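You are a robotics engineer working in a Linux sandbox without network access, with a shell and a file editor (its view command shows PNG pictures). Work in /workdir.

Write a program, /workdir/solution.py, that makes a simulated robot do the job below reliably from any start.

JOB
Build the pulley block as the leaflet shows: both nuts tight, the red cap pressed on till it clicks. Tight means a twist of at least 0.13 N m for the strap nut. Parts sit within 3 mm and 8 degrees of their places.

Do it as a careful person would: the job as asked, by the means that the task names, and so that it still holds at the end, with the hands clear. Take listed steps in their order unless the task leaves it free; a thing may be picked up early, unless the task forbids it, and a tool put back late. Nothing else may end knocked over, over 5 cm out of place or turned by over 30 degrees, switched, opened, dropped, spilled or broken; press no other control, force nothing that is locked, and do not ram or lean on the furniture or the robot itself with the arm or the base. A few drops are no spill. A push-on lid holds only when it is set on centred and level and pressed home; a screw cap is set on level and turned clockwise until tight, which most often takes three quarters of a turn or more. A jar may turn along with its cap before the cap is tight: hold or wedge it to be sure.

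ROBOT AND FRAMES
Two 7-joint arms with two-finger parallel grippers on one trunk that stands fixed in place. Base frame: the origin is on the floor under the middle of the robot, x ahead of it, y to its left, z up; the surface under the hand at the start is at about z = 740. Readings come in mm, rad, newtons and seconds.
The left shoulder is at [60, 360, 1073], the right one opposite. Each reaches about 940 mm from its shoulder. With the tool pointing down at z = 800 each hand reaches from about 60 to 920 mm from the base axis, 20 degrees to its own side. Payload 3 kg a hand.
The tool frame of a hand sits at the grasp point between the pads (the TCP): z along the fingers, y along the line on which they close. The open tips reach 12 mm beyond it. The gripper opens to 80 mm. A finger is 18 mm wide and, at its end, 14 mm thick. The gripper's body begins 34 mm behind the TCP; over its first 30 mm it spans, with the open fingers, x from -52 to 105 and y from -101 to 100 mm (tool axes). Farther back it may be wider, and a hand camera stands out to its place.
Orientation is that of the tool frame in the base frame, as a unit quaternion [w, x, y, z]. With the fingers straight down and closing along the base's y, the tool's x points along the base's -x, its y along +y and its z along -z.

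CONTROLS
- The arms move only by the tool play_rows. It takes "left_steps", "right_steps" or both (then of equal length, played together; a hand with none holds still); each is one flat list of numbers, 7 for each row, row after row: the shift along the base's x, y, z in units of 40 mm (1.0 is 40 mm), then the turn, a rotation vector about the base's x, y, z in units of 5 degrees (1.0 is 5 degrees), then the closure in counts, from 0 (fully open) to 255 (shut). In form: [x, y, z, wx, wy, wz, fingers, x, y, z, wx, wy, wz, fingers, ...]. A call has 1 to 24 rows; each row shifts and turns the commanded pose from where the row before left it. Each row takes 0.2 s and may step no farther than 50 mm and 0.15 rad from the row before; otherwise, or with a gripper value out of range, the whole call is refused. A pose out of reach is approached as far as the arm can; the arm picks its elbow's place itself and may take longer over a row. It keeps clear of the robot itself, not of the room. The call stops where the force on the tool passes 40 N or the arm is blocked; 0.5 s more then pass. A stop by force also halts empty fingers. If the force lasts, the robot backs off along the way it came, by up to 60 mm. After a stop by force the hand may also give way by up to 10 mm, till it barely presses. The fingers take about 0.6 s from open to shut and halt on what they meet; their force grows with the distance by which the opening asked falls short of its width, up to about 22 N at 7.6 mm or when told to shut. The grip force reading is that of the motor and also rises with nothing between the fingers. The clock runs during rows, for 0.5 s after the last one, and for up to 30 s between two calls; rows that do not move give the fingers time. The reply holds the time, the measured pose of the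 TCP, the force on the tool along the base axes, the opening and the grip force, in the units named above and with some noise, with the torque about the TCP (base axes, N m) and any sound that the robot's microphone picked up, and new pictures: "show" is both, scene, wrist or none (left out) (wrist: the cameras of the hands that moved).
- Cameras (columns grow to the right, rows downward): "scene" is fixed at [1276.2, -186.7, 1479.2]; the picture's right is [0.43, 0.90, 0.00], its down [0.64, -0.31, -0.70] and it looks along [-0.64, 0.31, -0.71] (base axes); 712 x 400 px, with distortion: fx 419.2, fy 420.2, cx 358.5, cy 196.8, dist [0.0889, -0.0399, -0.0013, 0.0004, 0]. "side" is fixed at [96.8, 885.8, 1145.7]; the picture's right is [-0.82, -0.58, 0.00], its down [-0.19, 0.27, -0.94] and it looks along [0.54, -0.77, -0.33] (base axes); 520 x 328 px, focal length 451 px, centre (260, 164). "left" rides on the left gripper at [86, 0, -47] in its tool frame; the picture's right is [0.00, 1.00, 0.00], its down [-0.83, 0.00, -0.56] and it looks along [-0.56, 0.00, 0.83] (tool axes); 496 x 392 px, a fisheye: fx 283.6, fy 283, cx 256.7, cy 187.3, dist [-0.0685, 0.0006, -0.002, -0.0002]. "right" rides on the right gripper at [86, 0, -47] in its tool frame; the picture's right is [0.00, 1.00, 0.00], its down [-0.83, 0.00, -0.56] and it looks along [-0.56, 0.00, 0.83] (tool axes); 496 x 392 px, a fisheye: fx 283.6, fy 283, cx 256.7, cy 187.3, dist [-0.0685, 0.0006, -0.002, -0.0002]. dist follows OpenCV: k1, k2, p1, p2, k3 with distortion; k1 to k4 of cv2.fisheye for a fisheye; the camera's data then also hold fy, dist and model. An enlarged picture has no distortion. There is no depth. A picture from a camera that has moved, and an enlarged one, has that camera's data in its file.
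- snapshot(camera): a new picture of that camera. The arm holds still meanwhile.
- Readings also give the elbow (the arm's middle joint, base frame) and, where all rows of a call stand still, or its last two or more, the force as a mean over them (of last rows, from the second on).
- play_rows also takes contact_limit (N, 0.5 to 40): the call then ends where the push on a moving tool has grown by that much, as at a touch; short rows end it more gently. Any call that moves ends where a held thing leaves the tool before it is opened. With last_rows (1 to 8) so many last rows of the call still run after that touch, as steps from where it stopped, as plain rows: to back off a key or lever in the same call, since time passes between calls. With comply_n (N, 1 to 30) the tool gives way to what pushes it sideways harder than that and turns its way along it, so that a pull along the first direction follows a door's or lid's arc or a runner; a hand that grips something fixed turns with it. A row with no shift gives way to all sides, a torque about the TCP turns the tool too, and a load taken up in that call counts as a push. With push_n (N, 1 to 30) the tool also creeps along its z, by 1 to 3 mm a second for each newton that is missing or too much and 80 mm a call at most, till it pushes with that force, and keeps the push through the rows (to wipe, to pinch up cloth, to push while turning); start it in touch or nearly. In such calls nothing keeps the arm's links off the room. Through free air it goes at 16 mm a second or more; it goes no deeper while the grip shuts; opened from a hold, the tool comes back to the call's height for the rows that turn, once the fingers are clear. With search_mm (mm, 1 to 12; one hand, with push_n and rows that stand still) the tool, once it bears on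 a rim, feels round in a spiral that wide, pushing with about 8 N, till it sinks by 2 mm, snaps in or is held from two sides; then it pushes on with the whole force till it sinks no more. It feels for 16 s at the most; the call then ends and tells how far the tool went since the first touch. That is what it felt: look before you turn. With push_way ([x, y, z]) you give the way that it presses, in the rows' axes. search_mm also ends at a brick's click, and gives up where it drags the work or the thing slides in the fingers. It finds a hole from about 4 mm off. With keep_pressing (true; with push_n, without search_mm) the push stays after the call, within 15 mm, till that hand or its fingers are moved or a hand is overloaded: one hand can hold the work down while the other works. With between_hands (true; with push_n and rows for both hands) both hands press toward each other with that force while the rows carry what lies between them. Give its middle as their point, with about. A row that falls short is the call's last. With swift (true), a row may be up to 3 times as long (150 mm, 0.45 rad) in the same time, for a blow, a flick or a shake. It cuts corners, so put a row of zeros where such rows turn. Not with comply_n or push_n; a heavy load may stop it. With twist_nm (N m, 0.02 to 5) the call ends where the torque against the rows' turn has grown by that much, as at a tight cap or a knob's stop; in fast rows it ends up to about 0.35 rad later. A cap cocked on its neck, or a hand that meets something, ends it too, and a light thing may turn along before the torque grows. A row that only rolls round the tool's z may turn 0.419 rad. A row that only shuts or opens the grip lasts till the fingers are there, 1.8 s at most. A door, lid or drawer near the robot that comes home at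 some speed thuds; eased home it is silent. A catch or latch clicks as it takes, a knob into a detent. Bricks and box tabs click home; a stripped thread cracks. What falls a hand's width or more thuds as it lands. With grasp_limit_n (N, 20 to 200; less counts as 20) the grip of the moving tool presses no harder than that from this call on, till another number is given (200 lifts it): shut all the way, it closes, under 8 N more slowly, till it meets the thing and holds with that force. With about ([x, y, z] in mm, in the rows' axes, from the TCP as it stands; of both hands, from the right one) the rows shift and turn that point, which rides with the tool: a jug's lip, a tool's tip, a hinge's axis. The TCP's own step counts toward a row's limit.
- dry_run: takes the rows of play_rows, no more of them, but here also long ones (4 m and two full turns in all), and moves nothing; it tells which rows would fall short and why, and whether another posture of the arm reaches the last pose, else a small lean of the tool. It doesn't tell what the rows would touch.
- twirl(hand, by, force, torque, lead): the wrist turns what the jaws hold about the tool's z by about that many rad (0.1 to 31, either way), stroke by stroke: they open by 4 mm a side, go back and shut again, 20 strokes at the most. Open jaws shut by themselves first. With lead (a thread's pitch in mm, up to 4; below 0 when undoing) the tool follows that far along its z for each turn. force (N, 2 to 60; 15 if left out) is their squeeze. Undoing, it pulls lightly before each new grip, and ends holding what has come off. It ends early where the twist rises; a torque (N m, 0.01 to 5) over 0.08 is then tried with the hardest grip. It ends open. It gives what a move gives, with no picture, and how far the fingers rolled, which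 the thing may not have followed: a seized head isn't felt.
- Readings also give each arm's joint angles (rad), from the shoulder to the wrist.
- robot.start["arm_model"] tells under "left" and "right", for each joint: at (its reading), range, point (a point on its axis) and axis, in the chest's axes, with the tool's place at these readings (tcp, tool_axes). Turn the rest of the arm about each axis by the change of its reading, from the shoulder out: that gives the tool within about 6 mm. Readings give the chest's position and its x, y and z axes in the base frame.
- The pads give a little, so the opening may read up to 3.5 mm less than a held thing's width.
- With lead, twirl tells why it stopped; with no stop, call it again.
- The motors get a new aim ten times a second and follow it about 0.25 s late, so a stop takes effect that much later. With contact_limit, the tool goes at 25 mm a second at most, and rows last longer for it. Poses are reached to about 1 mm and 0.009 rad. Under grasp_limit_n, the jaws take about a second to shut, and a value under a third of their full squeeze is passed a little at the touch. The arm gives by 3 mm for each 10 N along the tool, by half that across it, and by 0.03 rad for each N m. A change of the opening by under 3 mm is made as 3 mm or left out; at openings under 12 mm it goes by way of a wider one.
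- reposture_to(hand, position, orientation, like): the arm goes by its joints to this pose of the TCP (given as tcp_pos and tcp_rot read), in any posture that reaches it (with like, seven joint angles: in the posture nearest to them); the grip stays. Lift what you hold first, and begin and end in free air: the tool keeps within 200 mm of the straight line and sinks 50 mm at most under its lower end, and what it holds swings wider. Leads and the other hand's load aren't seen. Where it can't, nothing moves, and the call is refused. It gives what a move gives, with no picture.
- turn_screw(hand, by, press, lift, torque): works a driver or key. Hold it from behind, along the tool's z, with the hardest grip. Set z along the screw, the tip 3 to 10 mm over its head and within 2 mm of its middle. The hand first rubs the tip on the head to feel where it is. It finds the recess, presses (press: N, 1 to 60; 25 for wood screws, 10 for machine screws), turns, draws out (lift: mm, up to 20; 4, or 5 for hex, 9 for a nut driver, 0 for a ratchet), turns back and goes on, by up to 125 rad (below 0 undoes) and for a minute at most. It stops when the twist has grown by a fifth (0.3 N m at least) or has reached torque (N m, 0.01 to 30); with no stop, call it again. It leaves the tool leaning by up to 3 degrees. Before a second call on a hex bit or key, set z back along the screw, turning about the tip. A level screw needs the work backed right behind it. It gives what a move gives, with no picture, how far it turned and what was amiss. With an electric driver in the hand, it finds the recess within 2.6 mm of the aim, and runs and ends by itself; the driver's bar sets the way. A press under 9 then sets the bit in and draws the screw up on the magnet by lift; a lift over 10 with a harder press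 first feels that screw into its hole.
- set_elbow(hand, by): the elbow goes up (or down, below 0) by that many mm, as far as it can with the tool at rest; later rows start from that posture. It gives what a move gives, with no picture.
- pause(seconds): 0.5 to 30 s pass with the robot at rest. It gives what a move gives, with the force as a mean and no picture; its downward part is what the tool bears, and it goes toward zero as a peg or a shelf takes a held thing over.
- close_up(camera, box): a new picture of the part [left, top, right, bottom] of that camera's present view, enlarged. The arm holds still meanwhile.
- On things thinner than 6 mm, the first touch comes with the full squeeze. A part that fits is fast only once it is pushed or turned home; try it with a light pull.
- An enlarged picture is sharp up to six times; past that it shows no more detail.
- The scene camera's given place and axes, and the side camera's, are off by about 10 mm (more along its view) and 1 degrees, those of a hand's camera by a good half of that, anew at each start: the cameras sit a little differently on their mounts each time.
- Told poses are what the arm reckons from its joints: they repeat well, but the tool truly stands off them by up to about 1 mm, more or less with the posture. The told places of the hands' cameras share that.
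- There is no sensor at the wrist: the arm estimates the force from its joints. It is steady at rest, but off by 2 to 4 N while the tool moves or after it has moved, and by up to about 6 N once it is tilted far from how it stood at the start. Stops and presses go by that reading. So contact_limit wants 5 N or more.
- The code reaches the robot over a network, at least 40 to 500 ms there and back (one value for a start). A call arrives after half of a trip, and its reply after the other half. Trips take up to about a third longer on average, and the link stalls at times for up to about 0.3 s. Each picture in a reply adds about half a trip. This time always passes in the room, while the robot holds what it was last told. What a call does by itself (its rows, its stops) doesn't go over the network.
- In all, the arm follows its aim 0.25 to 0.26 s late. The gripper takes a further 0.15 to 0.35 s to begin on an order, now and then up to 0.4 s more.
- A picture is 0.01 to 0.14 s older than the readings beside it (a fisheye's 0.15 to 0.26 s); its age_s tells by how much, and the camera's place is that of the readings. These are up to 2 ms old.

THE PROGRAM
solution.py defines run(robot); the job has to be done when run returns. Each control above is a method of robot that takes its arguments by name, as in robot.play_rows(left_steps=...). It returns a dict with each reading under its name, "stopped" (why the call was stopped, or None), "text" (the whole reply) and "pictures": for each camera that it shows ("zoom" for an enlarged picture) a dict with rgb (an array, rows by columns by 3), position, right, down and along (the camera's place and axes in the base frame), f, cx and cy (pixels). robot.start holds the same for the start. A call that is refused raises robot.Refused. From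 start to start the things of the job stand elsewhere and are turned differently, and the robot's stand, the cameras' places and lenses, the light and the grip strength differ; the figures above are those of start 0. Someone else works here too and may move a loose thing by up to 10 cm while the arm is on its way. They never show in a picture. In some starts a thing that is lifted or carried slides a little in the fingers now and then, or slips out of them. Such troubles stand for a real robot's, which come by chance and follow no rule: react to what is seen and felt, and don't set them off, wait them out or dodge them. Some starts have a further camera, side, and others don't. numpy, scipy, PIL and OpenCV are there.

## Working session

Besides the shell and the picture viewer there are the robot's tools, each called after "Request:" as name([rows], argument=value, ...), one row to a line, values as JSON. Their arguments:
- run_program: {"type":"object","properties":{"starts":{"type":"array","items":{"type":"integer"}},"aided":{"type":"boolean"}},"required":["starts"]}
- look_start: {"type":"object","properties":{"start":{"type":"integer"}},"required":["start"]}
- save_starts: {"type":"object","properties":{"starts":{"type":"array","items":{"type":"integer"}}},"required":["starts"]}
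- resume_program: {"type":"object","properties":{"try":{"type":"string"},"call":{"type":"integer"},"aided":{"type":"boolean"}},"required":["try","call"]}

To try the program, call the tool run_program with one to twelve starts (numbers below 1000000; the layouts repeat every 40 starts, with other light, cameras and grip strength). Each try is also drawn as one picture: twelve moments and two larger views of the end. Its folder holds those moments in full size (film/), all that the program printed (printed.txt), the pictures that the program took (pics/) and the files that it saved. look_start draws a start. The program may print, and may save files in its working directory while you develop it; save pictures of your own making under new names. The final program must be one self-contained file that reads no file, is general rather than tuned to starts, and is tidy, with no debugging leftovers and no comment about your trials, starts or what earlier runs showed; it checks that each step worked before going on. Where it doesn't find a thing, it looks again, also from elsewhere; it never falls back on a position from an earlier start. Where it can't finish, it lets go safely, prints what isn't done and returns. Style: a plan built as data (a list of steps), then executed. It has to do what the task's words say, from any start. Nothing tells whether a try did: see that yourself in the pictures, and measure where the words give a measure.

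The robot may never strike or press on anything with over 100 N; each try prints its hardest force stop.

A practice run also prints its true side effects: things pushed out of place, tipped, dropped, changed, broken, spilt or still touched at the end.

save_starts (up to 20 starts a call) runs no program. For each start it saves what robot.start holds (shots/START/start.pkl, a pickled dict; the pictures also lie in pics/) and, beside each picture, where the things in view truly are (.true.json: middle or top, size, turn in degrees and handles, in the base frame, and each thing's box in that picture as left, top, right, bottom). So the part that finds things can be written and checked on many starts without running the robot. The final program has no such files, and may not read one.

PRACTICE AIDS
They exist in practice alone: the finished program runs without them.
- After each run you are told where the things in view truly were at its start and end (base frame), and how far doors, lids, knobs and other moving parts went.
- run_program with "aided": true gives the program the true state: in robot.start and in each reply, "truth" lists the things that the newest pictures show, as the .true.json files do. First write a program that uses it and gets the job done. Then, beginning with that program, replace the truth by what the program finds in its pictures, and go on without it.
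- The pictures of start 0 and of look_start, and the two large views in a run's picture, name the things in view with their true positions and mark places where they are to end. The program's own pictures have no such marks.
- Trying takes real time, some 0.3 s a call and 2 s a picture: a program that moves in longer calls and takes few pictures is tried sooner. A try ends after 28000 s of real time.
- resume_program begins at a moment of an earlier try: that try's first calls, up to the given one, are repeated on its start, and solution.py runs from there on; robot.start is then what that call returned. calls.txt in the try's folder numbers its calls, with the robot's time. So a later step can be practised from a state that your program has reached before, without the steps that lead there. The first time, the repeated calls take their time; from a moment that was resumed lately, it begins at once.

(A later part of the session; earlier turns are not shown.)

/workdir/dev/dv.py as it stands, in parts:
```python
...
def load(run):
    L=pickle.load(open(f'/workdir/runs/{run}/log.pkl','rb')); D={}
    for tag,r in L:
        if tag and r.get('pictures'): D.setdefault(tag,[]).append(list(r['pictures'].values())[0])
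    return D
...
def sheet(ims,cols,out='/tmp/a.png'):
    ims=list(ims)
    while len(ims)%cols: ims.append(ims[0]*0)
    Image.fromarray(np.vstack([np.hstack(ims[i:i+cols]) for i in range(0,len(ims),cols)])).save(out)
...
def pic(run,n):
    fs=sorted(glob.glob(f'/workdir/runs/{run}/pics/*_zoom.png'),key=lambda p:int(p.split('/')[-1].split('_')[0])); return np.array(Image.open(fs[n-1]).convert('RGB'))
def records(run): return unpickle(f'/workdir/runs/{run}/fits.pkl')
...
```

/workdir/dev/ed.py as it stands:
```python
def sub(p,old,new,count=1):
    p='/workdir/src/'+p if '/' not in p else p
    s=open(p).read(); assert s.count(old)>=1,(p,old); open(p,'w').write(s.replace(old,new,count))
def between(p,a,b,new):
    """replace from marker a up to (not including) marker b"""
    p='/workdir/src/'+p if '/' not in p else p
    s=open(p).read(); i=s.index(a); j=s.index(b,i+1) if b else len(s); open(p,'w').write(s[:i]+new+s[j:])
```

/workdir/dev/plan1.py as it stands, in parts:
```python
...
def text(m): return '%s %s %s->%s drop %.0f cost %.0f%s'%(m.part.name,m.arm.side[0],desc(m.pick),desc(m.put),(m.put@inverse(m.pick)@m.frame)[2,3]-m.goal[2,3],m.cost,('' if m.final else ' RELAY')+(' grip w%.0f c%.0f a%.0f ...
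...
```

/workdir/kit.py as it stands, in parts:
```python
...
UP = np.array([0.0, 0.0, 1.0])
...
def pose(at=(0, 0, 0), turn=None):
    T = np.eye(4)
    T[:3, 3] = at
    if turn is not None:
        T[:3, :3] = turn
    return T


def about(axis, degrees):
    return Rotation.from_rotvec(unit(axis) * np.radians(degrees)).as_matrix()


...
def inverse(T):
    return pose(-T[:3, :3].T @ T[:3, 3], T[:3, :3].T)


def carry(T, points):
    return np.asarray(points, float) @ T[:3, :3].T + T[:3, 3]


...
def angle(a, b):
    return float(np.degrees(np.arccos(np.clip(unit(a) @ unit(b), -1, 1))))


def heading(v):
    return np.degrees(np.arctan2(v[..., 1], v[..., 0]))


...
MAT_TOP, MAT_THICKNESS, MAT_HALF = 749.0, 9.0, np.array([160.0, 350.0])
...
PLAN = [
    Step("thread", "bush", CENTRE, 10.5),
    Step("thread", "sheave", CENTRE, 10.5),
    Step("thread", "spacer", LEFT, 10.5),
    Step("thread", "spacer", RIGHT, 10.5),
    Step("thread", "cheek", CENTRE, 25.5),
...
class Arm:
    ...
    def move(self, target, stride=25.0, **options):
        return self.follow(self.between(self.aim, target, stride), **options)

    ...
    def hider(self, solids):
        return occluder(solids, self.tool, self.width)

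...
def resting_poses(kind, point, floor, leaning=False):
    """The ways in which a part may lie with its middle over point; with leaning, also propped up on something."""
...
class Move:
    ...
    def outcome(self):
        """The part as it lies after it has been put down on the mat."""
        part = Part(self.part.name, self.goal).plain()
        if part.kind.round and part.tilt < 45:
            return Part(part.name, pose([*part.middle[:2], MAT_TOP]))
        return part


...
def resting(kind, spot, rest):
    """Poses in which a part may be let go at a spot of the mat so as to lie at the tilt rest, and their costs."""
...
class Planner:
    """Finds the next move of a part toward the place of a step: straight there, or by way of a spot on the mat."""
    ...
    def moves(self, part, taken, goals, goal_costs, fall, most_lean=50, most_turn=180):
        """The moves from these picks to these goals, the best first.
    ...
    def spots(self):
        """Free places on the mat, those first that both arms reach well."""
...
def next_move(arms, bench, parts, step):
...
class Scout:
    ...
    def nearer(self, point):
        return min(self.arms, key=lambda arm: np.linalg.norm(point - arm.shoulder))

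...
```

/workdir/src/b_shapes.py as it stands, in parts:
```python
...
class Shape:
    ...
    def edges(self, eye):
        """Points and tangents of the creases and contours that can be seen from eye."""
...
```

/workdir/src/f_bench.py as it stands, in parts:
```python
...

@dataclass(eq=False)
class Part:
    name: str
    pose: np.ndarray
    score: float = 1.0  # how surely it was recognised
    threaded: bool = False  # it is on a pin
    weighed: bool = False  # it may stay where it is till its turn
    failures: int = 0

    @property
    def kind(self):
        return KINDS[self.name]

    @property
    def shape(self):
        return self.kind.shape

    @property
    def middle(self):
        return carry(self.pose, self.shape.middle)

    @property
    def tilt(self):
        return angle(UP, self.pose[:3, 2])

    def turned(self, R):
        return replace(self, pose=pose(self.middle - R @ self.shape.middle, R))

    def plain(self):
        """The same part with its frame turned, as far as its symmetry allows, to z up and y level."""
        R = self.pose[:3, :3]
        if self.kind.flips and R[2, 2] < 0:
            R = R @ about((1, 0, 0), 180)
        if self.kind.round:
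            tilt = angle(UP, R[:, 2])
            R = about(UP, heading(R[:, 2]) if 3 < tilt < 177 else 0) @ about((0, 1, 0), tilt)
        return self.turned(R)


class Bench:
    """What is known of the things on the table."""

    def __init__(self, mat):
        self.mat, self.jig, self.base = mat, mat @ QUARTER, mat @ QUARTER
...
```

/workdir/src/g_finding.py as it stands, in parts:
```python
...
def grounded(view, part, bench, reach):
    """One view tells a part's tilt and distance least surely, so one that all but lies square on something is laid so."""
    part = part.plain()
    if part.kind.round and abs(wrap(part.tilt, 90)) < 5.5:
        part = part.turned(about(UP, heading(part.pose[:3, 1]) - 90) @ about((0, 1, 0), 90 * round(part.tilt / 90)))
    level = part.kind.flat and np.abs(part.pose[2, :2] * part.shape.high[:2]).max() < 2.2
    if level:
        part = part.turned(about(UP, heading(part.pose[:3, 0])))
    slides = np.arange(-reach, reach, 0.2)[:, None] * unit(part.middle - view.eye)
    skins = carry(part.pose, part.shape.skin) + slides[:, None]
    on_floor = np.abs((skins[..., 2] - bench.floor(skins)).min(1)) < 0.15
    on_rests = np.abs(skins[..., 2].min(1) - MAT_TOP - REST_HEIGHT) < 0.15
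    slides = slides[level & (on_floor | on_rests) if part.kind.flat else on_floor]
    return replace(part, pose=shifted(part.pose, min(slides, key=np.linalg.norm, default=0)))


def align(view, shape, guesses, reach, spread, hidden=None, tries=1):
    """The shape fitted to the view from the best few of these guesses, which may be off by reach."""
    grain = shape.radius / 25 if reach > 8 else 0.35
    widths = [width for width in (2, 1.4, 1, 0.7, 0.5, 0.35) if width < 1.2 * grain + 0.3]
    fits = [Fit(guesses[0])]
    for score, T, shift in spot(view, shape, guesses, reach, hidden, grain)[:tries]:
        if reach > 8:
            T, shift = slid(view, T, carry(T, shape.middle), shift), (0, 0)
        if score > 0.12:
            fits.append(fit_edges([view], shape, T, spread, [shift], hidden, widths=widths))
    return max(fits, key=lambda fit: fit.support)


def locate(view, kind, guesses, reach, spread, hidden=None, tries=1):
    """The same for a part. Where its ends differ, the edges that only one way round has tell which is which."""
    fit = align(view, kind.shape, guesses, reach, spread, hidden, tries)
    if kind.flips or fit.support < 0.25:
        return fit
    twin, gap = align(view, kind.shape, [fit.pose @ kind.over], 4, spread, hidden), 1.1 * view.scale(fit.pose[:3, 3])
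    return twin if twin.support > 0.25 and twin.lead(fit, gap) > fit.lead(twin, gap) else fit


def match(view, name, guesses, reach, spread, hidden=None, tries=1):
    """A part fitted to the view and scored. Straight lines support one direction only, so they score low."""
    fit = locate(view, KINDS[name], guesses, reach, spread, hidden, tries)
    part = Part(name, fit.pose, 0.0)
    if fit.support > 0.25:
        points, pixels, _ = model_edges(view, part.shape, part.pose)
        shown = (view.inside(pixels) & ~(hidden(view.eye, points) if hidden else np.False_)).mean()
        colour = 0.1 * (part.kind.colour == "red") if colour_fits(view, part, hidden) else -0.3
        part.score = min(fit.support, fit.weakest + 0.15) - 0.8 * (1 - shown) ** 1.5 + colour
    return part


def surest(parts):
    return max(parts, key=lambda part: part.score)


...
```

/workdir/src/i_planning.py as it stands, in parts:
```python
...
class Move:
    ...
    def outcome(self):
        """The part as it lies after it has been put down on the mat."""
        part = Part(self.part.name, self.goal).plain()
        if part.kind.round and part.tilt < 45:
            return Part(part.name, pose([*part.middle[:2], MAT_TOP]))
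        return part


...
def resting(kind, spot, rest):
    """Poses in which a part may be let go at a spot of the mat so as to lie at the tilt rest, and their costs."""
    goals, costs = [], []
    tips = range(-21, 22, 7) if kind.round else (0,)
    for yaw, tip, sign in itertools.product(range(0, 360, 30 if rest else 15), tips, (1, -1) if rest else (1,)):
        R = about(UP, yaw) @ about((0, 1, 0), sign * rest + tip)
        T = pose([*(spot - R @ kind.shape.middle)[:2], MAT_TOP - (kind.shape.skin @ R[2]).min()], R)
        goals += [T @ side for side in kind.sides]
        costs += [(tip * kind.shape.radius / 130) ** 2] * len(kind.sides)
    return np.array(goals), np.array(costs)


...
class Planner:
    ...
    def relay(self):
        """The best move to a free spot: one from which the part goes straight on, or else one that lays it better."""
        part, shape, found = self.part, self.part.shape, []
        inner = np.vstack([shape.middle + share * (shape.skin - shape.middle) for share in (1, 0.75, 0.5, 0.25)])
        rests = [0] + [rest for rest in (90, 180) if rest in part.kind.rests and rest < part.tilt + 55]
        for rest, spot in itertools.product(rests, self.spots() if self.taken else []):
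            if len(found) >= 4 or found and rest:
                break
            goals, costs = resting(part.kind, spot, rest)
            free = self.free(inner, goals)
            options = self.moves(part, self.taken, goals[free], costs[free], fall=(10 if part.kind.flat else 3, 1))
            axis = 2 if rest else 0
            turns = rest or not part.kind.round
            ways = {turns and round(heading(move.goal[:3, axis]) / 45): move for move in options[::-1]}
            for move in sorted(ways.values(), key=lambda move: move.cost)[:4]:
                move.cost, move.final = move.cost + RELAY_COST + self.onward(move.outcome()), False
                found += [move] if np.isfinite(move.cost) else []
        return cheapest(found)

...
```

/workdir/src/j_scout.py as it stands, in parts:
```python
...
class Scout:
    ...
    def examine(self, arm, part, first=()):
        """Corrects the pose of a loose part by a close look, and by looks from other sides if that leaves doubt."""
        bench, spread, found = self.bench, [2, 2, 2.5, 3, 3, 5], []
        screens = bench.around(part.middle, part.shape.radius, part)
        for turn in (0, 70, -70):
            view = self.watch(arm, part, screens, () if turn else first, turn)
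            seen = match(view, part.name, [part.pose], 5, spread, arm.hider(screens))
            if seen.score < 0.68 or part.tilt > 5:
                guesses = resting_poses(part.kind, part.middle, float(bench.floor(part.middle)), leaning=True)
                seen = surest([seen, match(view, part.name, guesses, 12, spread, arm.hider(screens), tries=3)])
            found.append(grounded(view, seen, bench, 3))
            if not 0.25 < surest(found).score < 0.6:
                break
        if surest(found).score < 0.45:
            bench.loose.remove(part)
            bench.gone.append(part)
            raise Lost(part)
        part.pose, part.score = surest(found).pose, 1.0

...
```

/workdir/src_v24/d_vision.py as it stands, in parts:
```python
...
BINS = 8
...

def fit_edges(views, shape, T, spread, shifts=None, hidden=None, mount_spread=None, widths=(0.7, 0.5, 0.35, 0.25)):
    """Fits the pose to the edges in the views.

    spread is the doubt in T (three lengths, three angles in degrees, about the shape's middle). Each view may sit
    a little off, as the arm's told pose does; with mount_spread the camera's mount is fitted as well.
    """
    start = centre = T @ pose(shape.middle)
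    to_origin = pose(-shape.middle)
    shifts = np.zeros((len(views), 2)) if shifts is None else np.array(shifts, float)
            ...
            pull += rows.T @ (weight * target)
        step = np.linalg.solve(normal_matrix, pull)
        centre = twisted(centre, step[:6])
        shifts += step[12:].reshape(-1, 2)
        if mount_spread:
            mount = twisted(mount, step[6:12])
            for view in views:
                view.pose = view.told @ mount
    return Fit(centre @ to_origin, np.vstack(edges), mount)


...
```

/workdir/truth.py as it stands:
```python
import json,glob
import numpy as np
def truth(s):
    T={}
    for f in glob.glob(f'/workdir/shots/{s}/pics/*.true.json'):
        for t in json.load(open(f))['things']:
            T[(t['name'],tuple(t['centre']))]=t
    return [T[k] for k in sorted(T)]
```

```bash
cd /workdir && cat > /tmp/t5.py <<'EOF'
from dv import *
C=pickle.load(open('/tmp/cand.pkl','rb'))
for k,sh,sc,fits in C:
    rows=[]
    for rank,s,T,e in fits:
        w=1/KDTree(e[:,:2]).query_ball_point(e[:,:2],1.2*sc,return_length=True)
        rows.append((angle(UP,T[:3,2]),rank,e[:,3].mean(),(w*e[:,3]).sum()/w.sum(),(w*(e[:,3]-.25)).sum()))
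    rows=np.array(rows); txt=''
    for c in(2,3,4):
        b=rows[rows[:,c].argmax()]; o=rows[np.abs(rows[:,0]-b[0])>15]; o=o[o[:,c].argmax()]
        txt+=' | t%3.0f r%-2d %5.2f (t%3.0f %5.2f)'%(b[0],b[1],b[c],o[0],o[c])
    ts=[rows[rows[:,c].argmax(),0] for c in(2,3,4)]; b=rows[rows[:,4].argmax()]; o=rows[np.abs(rows[:,0]-b[0])>15][:,4].max()
    if np.ptp(ts)>8 or ts[2]>8 or b[1]>2 or o>0.8*b[4]: print(k,sh,txt,'<<<' if np.ptp(ts)>8 else '')
print(len(C))
EOF
./py /tmp/t5.py
```

```text
34 cap  | t 88 r0   0.67 (t 60  0.55) | t 88 r0   0.74 (t 43  0.57) | t 88 r0  36.85 (t 43 11.40) 
35 cap  | t 87 r0   0.71 (t 70  0.50) | t 87 r0   0.77 (t 70  0.51) | t 87 r0  26.37 (t 70 14.03) 
45 nut  | t 12 r2   0.68 (t 46  0.61) | t 12 r2   0.58 (t135  0.31) | t 12 r2  19.22 (t135  2.72) 
89 cap  | t160 r0   0.72 (t 19  0.64) | t160 r0   0.75 (t 19  0.64) | t160 r0  40.23 (t 19 23.83) 
126 nut  | t 91 r0   0.73 (t 66  0.30) | t 91 r0   0.71 (t 66  0.27) | t 91 r0  34.71 (t 66  1.39) 
130 nut  | t 90 r0   0.56 (t113  0.25) | t 90 r1   0.60 (t113  0.28) | t 90 r0  17.30 (t113  2.01) 
131 nut  | t 90 r0   0.66 (t 67  0.37) | t 90 r0   0.69 (t 67  0.34) | t 90 r0  27.39 (t 67  4.40) 
171 nut  | t 90 r1   0.71 (t110  0.42) | t 90 r1   0.73 (t 69  0.34) | t 90 r1  32.64 (t 69  5.52) 
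172 nut  | t 90 r0   0.58 (t 70  0.29) | t 90 r0   0.69 (t 70  0.40) | t 90 r0  21.98 (t 70  9.55) 
173 nut  | t 90 r0   0.67 (t115  0.38) | t 90 r0   0.72 (t115  0.37) | t 90 r0  21.47 (t115  6.11) 
188 cap  | t 24 r0   0.64 (t  4  0.64) | t161 r2   0.65 (t 24  0.64) | t161 r2  31.39 (t 24 24.21) <<<
189 cap  | t180 r0   0.71 (t 27  0.60) | t180 r0   0.74 (t  1  0.61) | t180 r0  37.84 (t  1 21.59) 
193 cap  | t180 r0   0.67 (t 26  0.65) | t180 r0   0.70 (t  1  0.55) | t180 r0  34.43 (t  1 17.75) 
195 cap  | t180 r0   0.76 (t 39  0.64) | t180 r0   0.79 (t  0  0.65) | t180 r0  41.46 (t  0 23.62) 
196 cap  | t180 r0   0.73 (t  1  0.63) | t180 r0   0.76 (t  1  0.67) | t180 r0  38.99 (t  1 24.74) 
197 cap  | t180 r0   0.76 (t 39  0.65) | t180 r0   0.79 (t  1  0.67) | t180 r0  41.14 (t  1 25.08) 
215 cap  | t 88 r0   0.76 (t110  0.49) | t 88 r0   0.83 (t110  0.48) | t 88 r0  40.69 (t161 12.89) 
216 cap  | t 88 r0   0.74 (t 71  0.48) | t 88 r0   0.80 (t 71  0.53) | t 88 r0  27.67 (t 71 14.65) 
84
```

```bash
cd /workdir && cat > /tmp/e1.py <<'EOF'
from ed import *
between('d_vision.py','@dataclass\nclass Fit','def fit_edges','''@dataclass
class Fit:
    """A pose, with the pixels of the model's edge points, the directions across them and how surely each is shown."""
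    pose: np.ndarray
    edges: np.ndarray = field(default_factory=lambda: np.zeros((1, 4)))
    scale: float = 1.0
    mount: np.ndarray = None

    @property
    def support(self):
        return self.edges[:, 3].mean()

    @property
    def weakest(self):
        """The support in the direction that has least."""
        shares = np.cos(self.edges[:, 2] - np.arange(BINS)[:, None] * np.pi / BINS) ** 4
        return (shares @ self.edges[:, 3] / shares.sum(1)).min()

    @property
    def evidence(self):
        """How much of the picture's edges the pose explains; model edges that lie together count once."""
        pixels = self.edges[:, :2]
        crowding = KDTree(pixels).query_ball_point(pixels, 1.2 * self.scale, return_length=True)
        return ((self.edges[:, 3] - 0.25) / crowding).sum()


def best_founded(fits):
    return max(fits, key=lambda fit: fit.evidence)


''')
sub('d_vision.py','return Fit(centre @ to_origin, np.vstack(edges), mount)','return Fit(centre @ to_origin, np.vstack(edges), scales[0], mount)')
sub('g_finding.py','''    fits = [Fit(guesses[0])]
''','''    fits = []
''')
sub('g_finding.py','    return max(fits, key=lambda fit: fit.support)','    return best_founded(fits or [Fit(guesses[0])])')
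between('g_finding.py','def locate(','def match(','''def locate(view, kind, guesses, reach, spread, hidden=None, tries=1):
    """The same for a part; one whose ends differ is tried the other way round as well."""
    fit = align(view, kind.shape, guesses, reach, spread, hidden, tries)
    if kind.flips or fit.support < 0.25:
        return fit
    return best_founded([fit, align(view, kind.shape, [fit.pose @ kind.over], 4, spread, hidden)])


''')
sub('g_finding.py','    part = Part(name, fit.pose, 0.0)','    part = Part(name, fit.pose, 0.0, fit.evidence)')
sub('f_bench.py','''    threaded: bool''','''    evidence: float = 0.0
    threaded: bool''')
sub('j_scout.py','''            if seen.score < 0.68 or part.tilt > 5:''','''            if seen.score < 0.68 or max(part.tilt, seen.tilt) > 5:''')
sub('j_scout.py','seen = surest([seen, match(view, part.name, guesses, 12, spread, arm.hider(screens), tries=3)])','seen = best_founded([seen, match(view, part.name, guesses, 12, spread, arm.hider(screens), tries=4)])')
EOF
./py /tmp/e1.py && ./build.sh && cat > /tmp/t6.py <<'EOF'
from plan1 import *
R=[r for r in records('027_start6') if r['ctx']=='state' and r['built']==19][0]
b=Bench(R['mat']); b.base=R['base']; b.built=PLAN[:19]
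for at in[(594,5),(639,-39),(600,200),(800,-200),(830,300)]:
    p=Part('cap',pose((*at,749+15),about((0,1,0),180))); b.loose=[p]
    for k in range(4):
        t=time.time(); m=next_move(arms,b,[p],PLAN[19])
        if not m: print('none'); break
        print(at,text(m),'-> tilt %.0f'%m.outcome().tilt,'%.1fs'%(time.time()-t))
        if m.final: break
        p=m.outcome(); b.loose=[p]
EOF
./py /tmp/t6.py; cat dev/rec1.py
```

```text
(594, 5) cap r (594 4 763 y45 p0 r0)->(594 5 763 y59 p0 r0) drop 0 cost 70 RELAY sh 1.0 st 568 -> tilt 180 2.6s
(594, 5) cap r (594 5 763 y45 p0 r0)->(594 5 763 y59 p0 r0) drop 0 cost 70 RELAY sh 1.0 st 569 -> tilt 180 2.3s
(594, 5) cap r (594 5 763 y45 p0 r0)->(594 5 763 y59 p0 r0) drop 0 cost 70 RELAY sh 1.0 st 569 -> tilt 180 2.4s
(594, 5) cap r (594 5 763 y45 p0 r0)->(594 5 763 y59 p0 r0) drop 0 cost 70 RELAY sh 1.0 st 569 -> tilt 180 2.4s
(639, -39) cap r (638 -39 763 y59 p6 r0)->(639 -40 763 y59 p6 r0) drop 0 cost 70 RELAY sh 1.0 st 566 -> tilt 180 2.3s
(639, -39) cap r (639 -40 763 y59 p6 r0)->(639 -40 763 y59 p6 r0) drop 0 cost 70 RELAY sh 1.0 st 567 -> tilt 180 2.0s
(639, -39) cap r (639 -40 763 y59 p6 r0)->(639 -40 763 y59 p6 r0) drop 0 cost 70 RELAY sh 1.0 st 567 -> tilt 180 2.3s
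(639, -39) cap r (639 -40 763 y59 p6 r0)->(639 -40 763 y59 p6 r0) drop 0 cost 70 RELAY sh 1.0 st 567 -> tilt 180 2.3s
(600, 200) cap l (600 200 763 y-59 p0 r0)->(594 110 763 y-59 p0 r0) drop 0 cost 70 RELAY sh 1.0 st 486 -> tilt 180 1.9s
(600, 200) cap l (594 110 763 y-59 p0 r0)->(594 110 763 y-59 p0 r0) drop 0 cost 70 RELAY sh 1.0 st 512 -> tilt 180 1.9s
(600, 200) cap l (594 110 763 y-59 p0 r0)->(594 110 763 y-59 p0 r0) drop 0 cost 70 RELAY sh 1.0 st 512 -> tilt 180 1.9s
(600, 200) cap l (594 110 763 y-59 p0 r0)->(594 110 763 y-59 p0 r0) drop 0 cost 70 RELAY sh 1.0 st 512 -> tilt 180 1.9s
(800, -200) cap r (798 -202 763 y59 p0 r0)->(638 -42 763 y59 p0 r0) drop 0 cost 76 RELAY sh 1.0 st 675 -> tilt 180 2.0s
(800, -200) cap r (639 -40 763 y59 p6 r0)->(639 -40 763 y59 p6 r0) drop 0 cost 70 RELAY sh 1.0 st 567 -> tilt 180 1.9s
(800, -200) cap r (639 -40 763 y59 p6 r0)->(639 -40 763 y59 p6 r0) drop 0 cost 70 RELAY sh 1.0 st 567 -> tilt 180 2.3s
(800, -200) cap r (639 -40 763 y59 p6 r0)->(639 -40 763 y59 p6 r0) drop 0 cost 70 RELAY sh 1.0 st 567 -> tilt 180 2.3s
(830, 300) cap l (830 300 763 y-45 p0 r0)->(624 80 763 y-30 p0 r0) drop 0 cost 70 RELAY sh 1.0 st 692 -> tilt 180 1.8s
(830, 300) cap l (624 81 763 y-45 p6 r0)->(623 80 763 y-30 p6 r0) drop 0 cost 71 RELAY sh 1.0 st 533 -> tilt 180 2.1s
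(830, 300) cap l (624 81 763 y-45 p6 r0)->(623 80 763 y-30 p6 r0) drop 0 cost 71 RELAY sh 1.0 st 533 -> tilt 180 2.0s
(830, 300) cap l (624 81 763 y-45 p6 r0)->(623 80 763 y-30 p6 r0) drop 0 cost 71 RELAY sh 1.0 st 533 -> tilt 180 2.1s
from dv import *
import sys,time,kit,os
from truth import truth
NAME={'bronze bush':'bush','black spacer':'spacer','white sheave':'sheave','teak cheek':'cheek','steel strap':'strap','small becket eye':'small eye','large head eye':'large eye'}
real=kit.identify
for run in sys.argv[1:]:
    tiles,mat=tiles_of(run); b=Bench(mat); log=[]
    def ident(v,px,bench,c):
        r=real(v,px,bench,c); log.append((v,px,r.score,r)); return r
    kit.identify=ident; t=time.time(); rest=recognise(tiles,b); t=time.time()-t
    s=int(run.split('start')[1]); errs=[]
    for x in truth(s%40):
        if x['name'] not in NAME: continue
        d=[(np.linalg.norm(p.middle-x['centre']),p) for p in b.loose if p.name==NAME[x['name']]]
        d,p=min(d,key=lambda a:a[0],default=(99,None))
        if d>3.5 or abs(min(x['tilt'],180-x['tilt'])-p.tilt)>4: errs.append((x['name'],x['centre'],x['tilt'],p and (p.middle-x['centre'],round(p.tilt))))
    acc=[l for l in log if l[3] and any(np.linalg.norm(l[3].middle-p.middle)<8 and p.name==l[3].name for p in b.loose)]; rej=[l for l in log if not any(l is a for a in acc)]
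    print(s,'%d seeds %.0fs'%(len(log),t),dict(b.missing()),'low',sorted((round(float(l[2]),2),l[3].name) for l in acc)[:3],'rej',sorted((round(float(l[2]),2),l[3].name) for l in rej if l[3])[-2:],errs)
    print('    ',[(p.name,*(p.middle-mat[:3,3]).round().astype(int).tolist(),round(p.tilt)) for p in b.loose if p.name in('nut','cap','washer')],flush=True)
    
```

```bash
cd /workdir && cat > /tmp/t7.py <<'EOF'
from plan1 import *
R=[r for r in records('027_start6') if r['ctx']=='state' and r['built']==19][0]
b=Bench(R['mat']); b.base=R['base']; b.built=PLAN[:19]
for name,h in(('cap',15),('nut',17)):
  for tilt in (180,90):
    p=Part(name,resting_poses(KINDS[name],np.array([594,5,749.]),749)[-1 if tilt==180 else 5]); b.loose=[p]
    pl=Planner(arms,b,p,[s for s in PLAN if s.name==name][-1])
    print(name,p.tilt)
    for arm,grip,poses,frames,costs in pl.taken:
        if not grip.aside: print('  ',arm.side,grip.cost,sorted({int(round(np.degrees(np.arctan2(r[0,2],-r[2,2])))) for r in [about(UP,90-heading(T[:3,1]))@T[:3,:3] for T in poses]}))
    for spot in pl.spots()[:2]:
        goals,costs=resting(p.kind,spot,tilt-90)
        o=pl.moves(p,pl.taken,goals,costs,(30,1)); 
        o=sorted(o,key=lambda m:(m.put@inverse(m.pick)@m.frame)[2,3]-m.goal[2,3])
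        print('  ',len(o),[text(m)+' t%.0f'%angle(UP,m.goal[:3,2]) for m in o[:2]])
EOF
./py /tmp/t7.py
```

```text
cap 180.0
   left 0.0 [-48, -42, -36, -30, -24, -18, -12, -6, 0, 6, 12, 18, 24, 30]
   right 0.0 [-48, -42, -36, -30, -24, -18, -12, -6, 0, 6, 12, 18, 24, 30]
   774 ['cap r (591 7 764 y135 p-36 r0)->(591 0 766 y59 p33 r0) drop -0 cost 17 sh 0.8 st 564 t111', 'cap r (591 7 764 y135 p-36 r0)->(588 2 766 y30 p33 r0) drop -0 cost 18 sh 0.8 st 564 t111']
   665 ['cap r (591 7 764 y135 p-36 r0)->(603 47 766 y30 p33 r0) drop -0 cost 18 sh 0.8 st 564 t111', 'cap r (591 7 764 y135 p-36 r0)->(602 50 766 y0 p32 r0) drop -0 cost 19 sh 0.8 st 564 t111']
cap 89.99999999999999
   left 0.0 [-48, -42, -36, -30, -24, -18, -12, -6, 0, 6, 12, 18, 24, 30, 36]
   right 0.0 [-48, -42, -36, -30, -24, -18, -12, -6, 0, 6, 12, 18, 24, 30, 36]
   72 ['cap r (598 8 767 y40 p-23 r0)->(591 0 789 y59 p45 r0) drop 22 cost 46 sh 1.0 st 661 t21', 'cap r (598 8 767 y40 p-23 r0)->(590 1 789 y45 p44 r0) drop 22 cost 46 sh 1.0 st 661 t21']
   56 ['cap r (598 8 767 y40 p-23 r0)->(605 46 789 y45 p44 r0) drop 22 cost 46 sh 1.0 st 661 t21', 'cap r (598 8 767 y40 p-23 r0)->(604 47 789 y30 p44 r0) drop 22 cost 47 sh 1.0 st 661 t21']
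nut 180.0
   left 0.0 [-48, -42, -36, -30, -24, -18, -12, -6, 0, 6, 12, 18, 24, 30]
   right 0.0 [-48, -42, -36, -30, -24, -18, -12, -6, 0, 6, 12, 18, 24, 30]
   695 ['nut l (592 2 764 y-119 p-48 r0)->(591 10 766 y-59 p27 r0) drop -0 cost 21 sh 0.8 st 603 t104', 'nut r (592 6 764 y135 p-36 r0)->(591 0 766 y59 p33 r0) drop -0 cost 21 sh 0.8 st 564 t111']
   581 ['nut l (592 2 764 y-119 p-48 r0)->(604 53 766 y-30 p27 r0) drop -0 cost 21 sh 0.8 st 603 t104', 'nut r (592 6 764 y135 p-36 r0)->(604 47 766 y30 p33 r0) drop -0 cost 22 sh 0.8 st 564 t111']
nut 89.99999999999999
   left 0.0 [-48, -42, -37, -36, -31, -30, -24, -18, -12, -6, 0, 6, 12, 18, 24, 30, 36]
   right 0.0 [-48, -42, -37, -36, -31, -30, -24, -18, -12, -6, 0, 6, 12, 18, 24, 30, 36]
   267 ['nut r (596 9 772 y40 p-36 r-14)->(590 -3 768 y59 p32 r0) drop -0 cost 41 sh 0.5 st 705 t21', 'nut r (596 9 772 y40 p-36 r-14)->(588 -2 768 y45 p32 r0) drop -0 cost 41 sh 0.5 st 705 t21']
   224 ['nut r (596 9 772 y40 p-36 r-14)->(603 42 768 y45 p32 r0) drop -0 cost 41 sh 0.5 st 705 t21', 'nut r (596 9 772 y40 p-36 r-14)->(601 44 768 y30 p32 r0) drop -0 cost 42 sh 0.5 st 705 t21']
```

```bash
cd /workdir && cat > /tmp/e1.py <<'EOF'
from ed import *
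sub('i_planning.py','''        if part.kind.round and part.tilt < 45:
            return Part(part.name, pose([*part.middle[:2], MAT_TOP]))
        return part
''','''        if part.kind.round:
            part = part.squared()
            part.pose[2, 3] += MAT_TOP - carry(part.pose, part.shape.skin)[:, 2].min()
        return part
''')
sub('f_bench.py','''        return self.turned(R)

''','''        return self.turned(R)

    def squared(self):
        """A plain round part, stood on its end or laid on its side, whichever is nearer."""
        return self.turned(about(UP, heading(self.pose[:3, 1]) - 90) @ about((0, 1, 0), 90 * round(self.tilt / 90)))

''')
sub('g_finding.py','''        part = part.turned(about(UP, heading(part.pose[:3, 1]) - 90) @ about((0, 1, 0), 90 * round(part.tilt / 90)))
''','''        part = part.squared()
''')
sub('i_planning.py','costs += [(tip * kind.shape.radius / 130) ** 2] * len(kind.sides)','costs += [(tip * kind.shape.radius / (65 if rest else 130)) ** 2] * len(kind.sides)')
sub('i_planning.py','key=lambda move: move.cost)[:4]:','key=lambda move: move.cost)[:8 if rest else 4]:')
EOF
./py /tmp/e1.py && ./build.sh && ./py /tmp/t6.py
```

```text
(594, 5) cap l (591 7 764 y-45 p29 r0)->(594 102 765 y90 p-46 r0) drop 1 cost 90 RELAY sh 0.9 st 491 -> tilt 90 1.0s
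(594, 5) cap l (580 91 764 y-90 p-35 r0)->(592 99 765 y-59 p32 r0) drop 0 cost 49 RELAY grip w19 c8 a-14 sh 1.0 st 579 -> tilt 0 0.5s
(594, 5) cap l (594 95 763 y-59 p0 r0)->(715 50 849 y-74 p0 r0) drop 0 cost 0 sh 1.0 st 519 -> tilt 0 0.1s
(639, -39) cap l (637 -44 764 y-105 p-48 r0)->(597 -19 770 y-120 p20 r0) drop 3 cost 81 RELAY sh 0.9 st 704 -> tilt 90 0.5s
(639, -39) cap l (592 -28 764 y-120 p-35 r0)->(592 -20 765 y-59 p32 r0) drop 0 cost 36 RELAY sh 1.0 st 609 -> tilt 0 0.4s
(639, -39) cap r (594 -24 763 y60 p0 r0)->(715 50 849 y75 p0 r0) drop 0 cost 0 sh 1.0 st 553 -> tilt 0 0.1s
(600, 200) cap l (598 194 764 y-105 p-48 r0)->(594 117 766 y-90 p27 r0) drop 0 cost 85 RELAY sh 0.9 st 525 -> tilt 90 0.5s
(600, 200) cap l (580 106 764 y-90 p-35 r0)->(592 114 765 y-59 p32 r0) drop 0 cost 49 RELAY grip w19 c8 a-14 sh 1.0 st 570 -> tilt 0 0.5s
(600, 200) cap l (594 110 763 y-59 p0 r0)->(715 50 849 y-74 p0 r0) drop 0 cost 0 sh 1.0 st 512 -> tilt 0 0.1s
(800, -200) cap r (798 -205 764 y-105 p-48 r0)->(591 -135 766 y59 p28 r0) drop 0 cost 75 RELAY sh 0.9 st 637 -> tilt 90 0.7s
(800, -200) cap r (597 -125 764 y59 p-36 r0)->(591 -132 765 y45 p32 r0) drop 0 cost 36 RELAY sh 1.0 st 619 -> tilt 0 0.4s
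(800, -200) cap l (594 -129 763 y-90 p0 r0)->(715 50 849 y-74 p0 r0) drop 0 cost 0 sh 1.0 st 645 -> tilt 0 0.1s
(830, 300) cap l (825 297 764 y-150 p-48 r0)->(598 -123 766 y-120 p28 r0) drop 0 cost 73 RELAY sh 0.9 st 610 -> tilt 90 0.8s
(830, 300) cap l (592 -133 764 y-120 p-35 r0)->(592 -125 765 y-59 p32 r0) drop 0 cost 36 RELAY sh 1.0 st 687 -> tilt 0 0.4s
(830, 300) cap l (594 -129 763 y-90 p0 r0)->(715 50 849 y-74 p0 r0) drop 0 cost 0 sh 1.0 st 645 -> tilt 0 0.1s
```

```bash
cd /workdir && ls runs/*/views.pkl runs/*/log.pkl 2>/dev/null | tr '\n' ' '; (./py dev/rec1.py 024_start41 024_start42 024_start44 024_start45 > /tmp/r1.txt &) ; ./py dev/rec1.py 024_start46 024_start48 024_start52 024_start71 > /tmp/r2.txt; sleep 20; cat /tmp/r1.txt /tmp/r2.txt
```

```text
runs/005_start0/log.pkl runs/006_start0/log.pkl runs/008_start0/log.pkl runs/010_start0/views.pkl runs/011_start0/views.pkl runs/013_start0/views.pkl runs/014_start0/views.pkl runs/015_start0/views.pkl runs/016_start0/views.pkl runs/017_start0/views.pkl runs/018_start0/log.pkl runs/018_start3/log.pkl runs/019_start1/log.pkl runs/019_start11/log.pkl runs/019_start12/log.pkl runs/019_start16/log.pkl runs/019_start22/log.pkl runs/019_start23/log.pkl runs/019_start26/log.pkl runs/019_start30/log.pkl runs/019_start31/log.pkl runs/019_start4/log.pkl runs/019_start6/log.pkl runs/019_start8/log.pkl runs/024_start41/views.pkl runs/024_start42/views.pkl runs/024_start44/views.pkl runs/024_start45/views.pkl runs/024_start46/views.pkl runs/024_start48/views.pkl runs/024_start52/views.pkl runs/024_start71/views.pkl 41 41 seeds 36s {} low [(0.66, 'spacer'), (0.68, 'nut'), (0.72, 'large eye')] rej [(0.48, 'large eye'), (0.5, 'small eye')] []
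     [('cap', 176, 76, 0, 90), ('washer', -144, 34, 2, 0), ('nut', 96, -172, 9, 0), ('nut', -34, -169, 9, 0)]
42 58 seeds 58s {} low [(0.47, 'sheave'), (0.63, 'large eye'), (0.66, 'bush')] rej [(0.45, 'bush'), (0.5, 'bush')] []
     [('nut', 169, 27, 1, 10), ('nut', 205, -290, -1, 0), ('cap', 60, -23, 7, 0), ('washer', -78, 156, 2, 0)]
44 49 seeds 48s {} low [(0.67, 'large eye'), (0.7, 'sheave'), (0.7, 'sheave')] rej [(0.44, 'small eye'), (0.48, 'bush')] []
     [('nut', 173, -113, 2, 90), ('washer', 148, 124, 2, 0), ('cap', -60, -76, 7, 0), ('nut', -104, -29, 9, 0)]
45 67 seeds 68s {} low [(0.57, 'strap'), (0.61, 'large eye'), (0.66, 'sheave')] rej [(0.5, 'nut'), (0.5, 'spacer')] []
     [('nut', 175, -248, 0, 0), ('nut', 54, 14, 8, 0), ('cap', -28, -154, 8, 0), ('washer', -1, 117, 2, 0)]
46 77 seeds 74s {} low [(0.63, 'sheave'), (0.63, 'sheave'), (0.64, 'large eye')] rej [(0.46, 'small eye'), (0.5, 'spacer')] [('white sheave', [684.0, 296.0, 756.0], 0, (array([-0.28,  0.98,  4.44]), 9))]
     [('cap', 191, -164, 0, 10), ('nut', 150, -12, 8, 0), ('nut', 195, -296, -1, 0), ('washer', -50, 142, 2, 0)]
48 64 seeds 62s {} low [(0.6, 'sheave'), (0.69, 'sheave'), (0.69, 'small eye')] rej [(0.47, 'large eye'), (0.47, 'small eye')] [('white sheave', [544.0, 322.0, 756.0], 0, (array([ 1.2 ,  0.37, -0.03]), 15))]
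     [('cap', 176, -165, 0, 90), ('nut', 199, -262, 0, 0), ('washer', 112, 158, 2, 0), ('nut', 124, -135, 8, 0)]
52 63 seeds 62s {} low [(0.23, 'sheave'), (0.42, 'sheave'), (0.6, 'sheave')] rej [(0.49, 'large eye'), (0.51, 'large eye')] [('white sheave', [647.0, 339.0, 756.0], 0, (array([-0.78,  0.34,  3.17]), 7))]
     [('nut', 172, 14, 2, 90), ('cap', 202, -266, -1, 0), ('washer', 133, 168, 2, 0), ('nut', 134, -83, 9, 0)]
71 49 seeds 44s {} low [(0.72, 'nut'), (0.72, 'sheave'), (0.73, 'large eye')] rej [(0.44, 'bush'), (0.46, 'nut')] []
     [('nut', 172, -290, 2, 90), ('nut', 207, -288, 0, 0), ('washer', 91, 156, 2, 0), ('cap', 136, -105, 7, 0)]
```

```bash
cd /workdir && ls runs/027_start32 runs/027_start32/film; grep -n "LOST\|left the tool" runs/02[3-7]_*/trace.txt | grep "left the tool" | cut -c1-150; sed -n 66,112p runs/027_start32/trace.txt | cut -c1-190
```

```text
runs/027_start32:
calls.txt
film
film.png
fits.pkl
fits0.jpg
pics
printed.txt
solution.py
trace.txt

runs/027_start32/film:
00_0s.png
01_20s.png
02_39s.png
03_58s.png
04_77s.png
05_95s.png
06_155s.png
07_183s.png
08_218s.png
09_258s.png
10_302s.png
11_336s.png
runs/023_start3/trace.txt:188: 306  530.0     play_rows l {} tcp [531.0 385.0 796.6] F [-0.4 -0.3 -0.6] w 0.0 STOP:stopped in row 5 (left hand): the h
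runs/023_start4/trace.txt:169: 178  406.5     play_rows l {} tcp [751.7 150.0 803.3] F [-0.2 1.5 0.4] w 0.0 STOP:stopped in row 4 (left hand): the hel
runs/025_start2/trace.txt:197: 264  463.5     play_rows l {} tcp [494.8 -82.8 795.8] F [-0.6 0.1 2.1] w 0.0 STOP:stopped in row 5 (left hand): the hel
runs/025_start6/trace.txt:142: 148  288.9     play_rows l {} tcp [693.4 121.6 884.5] F [-0.4 0.4 0.0] w 0.0 STOP:stopped in row 19 (left hand): the he
runs/025_start9/trace.txt:186: 245  434.6     play_rows r {} tcp [783.9 -98.2 869.9] F [0.1 -1.2 -2.3] w 0.0 STOP:stopped in row 14 (right hand): the 
runs/025_start9/trace.txt:320: 463  804.9     play_rows r {} tcp [763.7 -225.7 800.2] F [0.6 -0.9 0.6] w 40.4 STOP:stopped in row 5 (right hand): the 
runs/027_start32/trace.txt:85:  94  173.0     play_rows r {} tcp [714.3 50.0 898.4] F [1.3 0.2 -0.2] w 0.0 STOP:stopped in row 14 (right hand): the he
runs/027_start32/trace.txt:119: 146  279.3     play_rows l {} tcp [653.3 248.1 807.0] F [-0.4 0.6 0.0] w 0.0 STOP:stopped in row 9 (left hand): the he
runs/027_start32/trace.txt:130: 156  296.3     play_rows l {} tcp [787.1 248.0 800.0] F [-1.1 -0.2 0.0] w 25.6 STOP:stopped in row 5 (left hand): the 
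runs/027_start4/trace.txt:263: 349  697.9     play_rows l {} tcp [775.0 80.8 883.4] F [0.7 0.9 0.6] w 0.0 STOP:stopped in row 12 (left hand): the held
runs/027_start6/trace.txt:318: 418  765.5     play_rows r {} tcp [587.9 182.9 799.3] F [-0.1 1.2 3.6] w 0.0 STOP:stopped in row 5 (right hand): the he
runs/027_start9/trace.txt:305: 415  720.0     play_rows l {} tcp [553.2 37.7 817.4] F [1.0 0.8 0.2] w 0.0 STOP:stopped in row 3 (left hand): the held 
runs/027_start9/trace.txt:320: 447  777.0     play_rows l {} tcp [553.1 38.3 837.3] F [1.0 1.0 1.3] w 0.0 STOP:stopped in row 4 (left hand): the held 
  69   96.5      seen bush 0.00 [772 409 748] tilt 90 pic 32
  69   96.5      seen nut 0.21 [491 396 751] tilt 82 pic 30
  69   96.5      seen spacer 0.22 [503 1 749] tilt 90 pic 24
  69   96.5      seen cap 0.00 [729 -299 750] tilt 90 pic 13
  69   96.5      seen nut 0.20 [491 501 751] tilt 82 pic 31
  69   96.5      seen nut 0.24 [491 263 752] tilt 98 pic 25
  69   96.5 survey done; missing {} cpu 98
  69   96.5 STEP 0 bush cpu 98 real 528
  71  130.2      fit examine strap pic 34 sup 0.75 d [0.0 1.4 1.8] rot [0.7 -0.5 -0.5]
  74  135.0      fit there strap pic 35 sup 0.72 d [-0.6 2.3 0.1] rot [0.4 -0.6 -0.1]
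  78  140.3     play_rows l {'contact_limit': 7.0} tcp [824.8 94.2 765.2] F [-0.1 -0.7 0.9] w 31.1    
  79  141.5      shut to 21.7
  79  141.5   take strap l (825 93 765 y-89 p18 r0)->(579 -115 765 y0 p18 r0) drop 7 cost 51 RELAY sh 1.0 st 713 w 21.7 g 22 
  81  148.2     play_rows l {'contact_limit': 7.0} tcp [579.5 -116.4 764.7] F [-0.6 0.2 -1.8] w 21.7    
  85  159.4      fit examine bush pic 36 sup 0.85 d [0.7 -0.4 1.0] rot [-0.4 0.1 2.4]
  88  163.4      fit there bush pic 37 sup 0.81 d [-0.0 -0.6 0.4] rot [-0.3 0.2 0.0]
  92  168.6     play_rows r {'contact_limit': 7.0} tcp [582.4 191.0 763.0] F [0.8 0.0 1.0] w 25.4    
  93  169.8      shut to 15.2
  93  169.8   take bush r (582 190 763 y90 p0 r0)->(714 49 812 y75 p0 r0) drop 39 cost 4 sh 1.2 st 679 w 15.2 g 22 
  94  173.0     play_rows r {} tcp [714.3 50.0 898.4] F [1.3 0.2 -0.2] w 0.0 STOP:stopped in row 14 (right hand): the held thing left the tool; the commanded pose is now the measured one HEA
  94  173.0 LOST in check_hold [714 50 892]
  96  177.2      fit inspect bush pic 38 sup 0.17 d [-1.2 2.9 1.9] rot [0.9 -1.1 -0.5]
  98  182.7      fit inspect bush pic 39 sup 0.18 d [-2.5 0.6 27.4] rot [-1.7 2.3 0.5]
 100  188.5      fit inspect bush pic 40 sup 0.21 d [-0.8 -0.5 -2.6] rot [0.1 -3.8 -0.5]
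 100  188.5 LOST in inspect [715 49 767]
 103  196.6      seen small eye 0.60 [633 47 756] tilt 5 pic 41
 103  196.6 survey done; missing {'bush': 1} cpu 107
 112  211.1      seen washer 0.26 [905 -137 742] tilt 0 pic 45
 112  211.1      seen nut 0.50 [921 75 752] tilt 98 pic 45
 115  221.3      seen bush 0.49 [919 54 754] tilt 90 pic 46
 118  229.8      seen bush 0.61 [911 -128 750] tilt 43 pic 47
 118  229.8      seen bush 0.17 [915 -143 748] tilt 90 pic 47
 118  229.8      seen spacer 0.37 [932 -193 749] tilt 90 pic 47
 118  229.8      seen spacer 0.37 [932 -193 749] tilt 90 pic 47
 118  229.8 survey done; missing {} cpu 116
 121  241.4      fit examine bush pic 48 sup 0.75 d [0.1 0.1 1.5] rot [0.4 0.1 1.3]
 124  244.7      fit there bush pic 49 sup 0.85 d [-1.5 0.4 0.6] rot [0.3 0.0 0.3]
 125  247.0     play_rows l {'contact_limit': 7.0} tcp [712.4 204.8 763.3] F [-0.7 -0.4 0.6] w 24.7    
 126  248.1      shut to 15.3
 126  248.1   take bush l (712 205 763 y-59 p0 r0)->(714 49 812 y-74 p0 r0) drop 39 cost 4 sh 1.2 st 592 w 15.3 g 22 
 128  251.3      fit load bush pic 50 sup 0.83 d [-0.7 0.8 0.4] rot [26.5 6.3 0.2]
 129  251.3      fit pins PINS pic 51 sup 0.60 d [-0.2 0.6 0.0] rot [0.0 0.0 6.0]
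 129  251.3      base [714.6 49.8 749.0] 90.0
 132  258.0     play_rows l {'contact_limit': 7.0} tcp [715.8 49.4 812.9] F [-1.0 -0.8 0.0] w 15.3    
 132  258.0   bring True bottom 49.7 lat [0.4 0.6]
 135  262.6      fit inspect bush pic 52 sup 0.63 d [0.1 0.6 0.8] rot [-0.3 0.0 0.2]
 135  262.6   SEAT bush [0.5 -0.1 0.8] tilt 0.3 yaw 0.2
```

```bash
cd /workdir && cat > /tmp/t8.py <<'EOF'
from dv import *
run='027_start32'
ims=[cv2.resize(pic(run,n)[::-1,::-1],(400,400)) for n in(38,39,40,41,46,47)]
sheet(ims,3)
for r in records(run):
    if r['ctx']=='bench': print([(n,p[:3,3].round()) for n,p in r['parts'] if n in('nut','cap','washer','small eye')])
EOF
./py /tmp/t8.py; grep -n "seen" runs/027_start32/trace.txt | head -32 | cut -c1-100
```

```text
[('nut', array([ 888., -248.,  740.])), ('small eye', array([634.,  63., 750.])), ('washer', array([867., 202., 749.])), ('cap', array([592.,  20., 749.])), ('nut', array([844., 129., 749.]))]
3:  69   96.5      seen sheave 0.74 [575 369 756] tilt 0 pic 30
4:  69   96.5      seen sheave 0.74 [575 369 756] tilt 0 pic 30
5:  69   96.5      seen spacer 0.31 [569 334 758] tilt 90 pic 30
6:  69   96.5      seen nut 0.73 [888 -248 749] tilt 0 pic 16
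7:  69   96.5      seen large eye 0.72 [595 -41 755] tilt 7 pic 19
8:  69   96.5      seen bush 0.79 [712 206 756] tilt 0 pic 26
9:  69   96.5      seen spacer 0.60 [812 421 749] tilt 90 pic 29
10:  69   96.5      seen spacer 0.59 [723 417 749] tilt 90 pic 29
11:  69   96.5      seen small eye 0.29 [560 319 757] tilt 2 pic 30
12:  69   96.5      seen bush 0.80 [581 191 756] tilt 0 pic 25
13:  69   96.5      seen nut 0.30 [503 218 751] tilt 82 pic 25
14:  69   96.5      seen small eye 0.63 [633 48 756] tilt 7 pic 1
15:  69   96.5      seen nut 0.23 [504 313 751] tilt 90 pic 30
16:  69   96.5      seen bush 0.26 [505 104 749] tilt 83 pic 24
17:  69   96.5      seen spacer 0.28 [554 -298 758] tilt 90 pic 13
18:  69   96.5      seen bush 0.79 [629 190 756] tilt 0 pic 25
19:  69   96.5      seen bush 0.02 [856 -295 757] tilt 90 pic 15
20:  69   96.5      seen spacer 0.83 [850 397 756] tilt 0 pic 28
21:  69   96.5      seen washer 0.73 [867 202 751] tilt 0 pic 27
22:  69   96.5      seen cap 0.71 [592 20 756] tilt 0 pic 24
23:  69   96.5      seen nut 0.32 [503 217 751] tilt 83 pic 25
24:  69   96.5      seen cheek 0.78 [819 -219 760] tilt 0 pic 16
25:  69   96.5      seen strap 0.23 [568 -245 751] tilt 0 pic 18
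26:  69   96.5      seen nut 0.24 [504 107 751] tilt 90 pic 24
27:  69   96.5      seen bush 0.27 [504 324 738] tilt 90 pic 30
28:  69   96.5      seen bush 0.41 [923 73 748] tilt 90 pic 22
29:  69   96.5      seen spacer 0.80 [620 233 756] tilt 0 pic 25
30:  69   96.5      seen nut 0.81 [844 129 758] tilt 0 pic 22
31:  69   96.5      seen nut 0.26 [912 -147 751] tilt 90 pic 21
32:  69   96.5      seen spacer 0.08 [821 -296 746] tilt 90 pic 14
33:  69   96.5      seen cheek 0.81 [714 -218 761] tilt 0 pic 17
34:  69   96.5      seen nut 0.43 [928 254 751] tilt 90 pic 28
```

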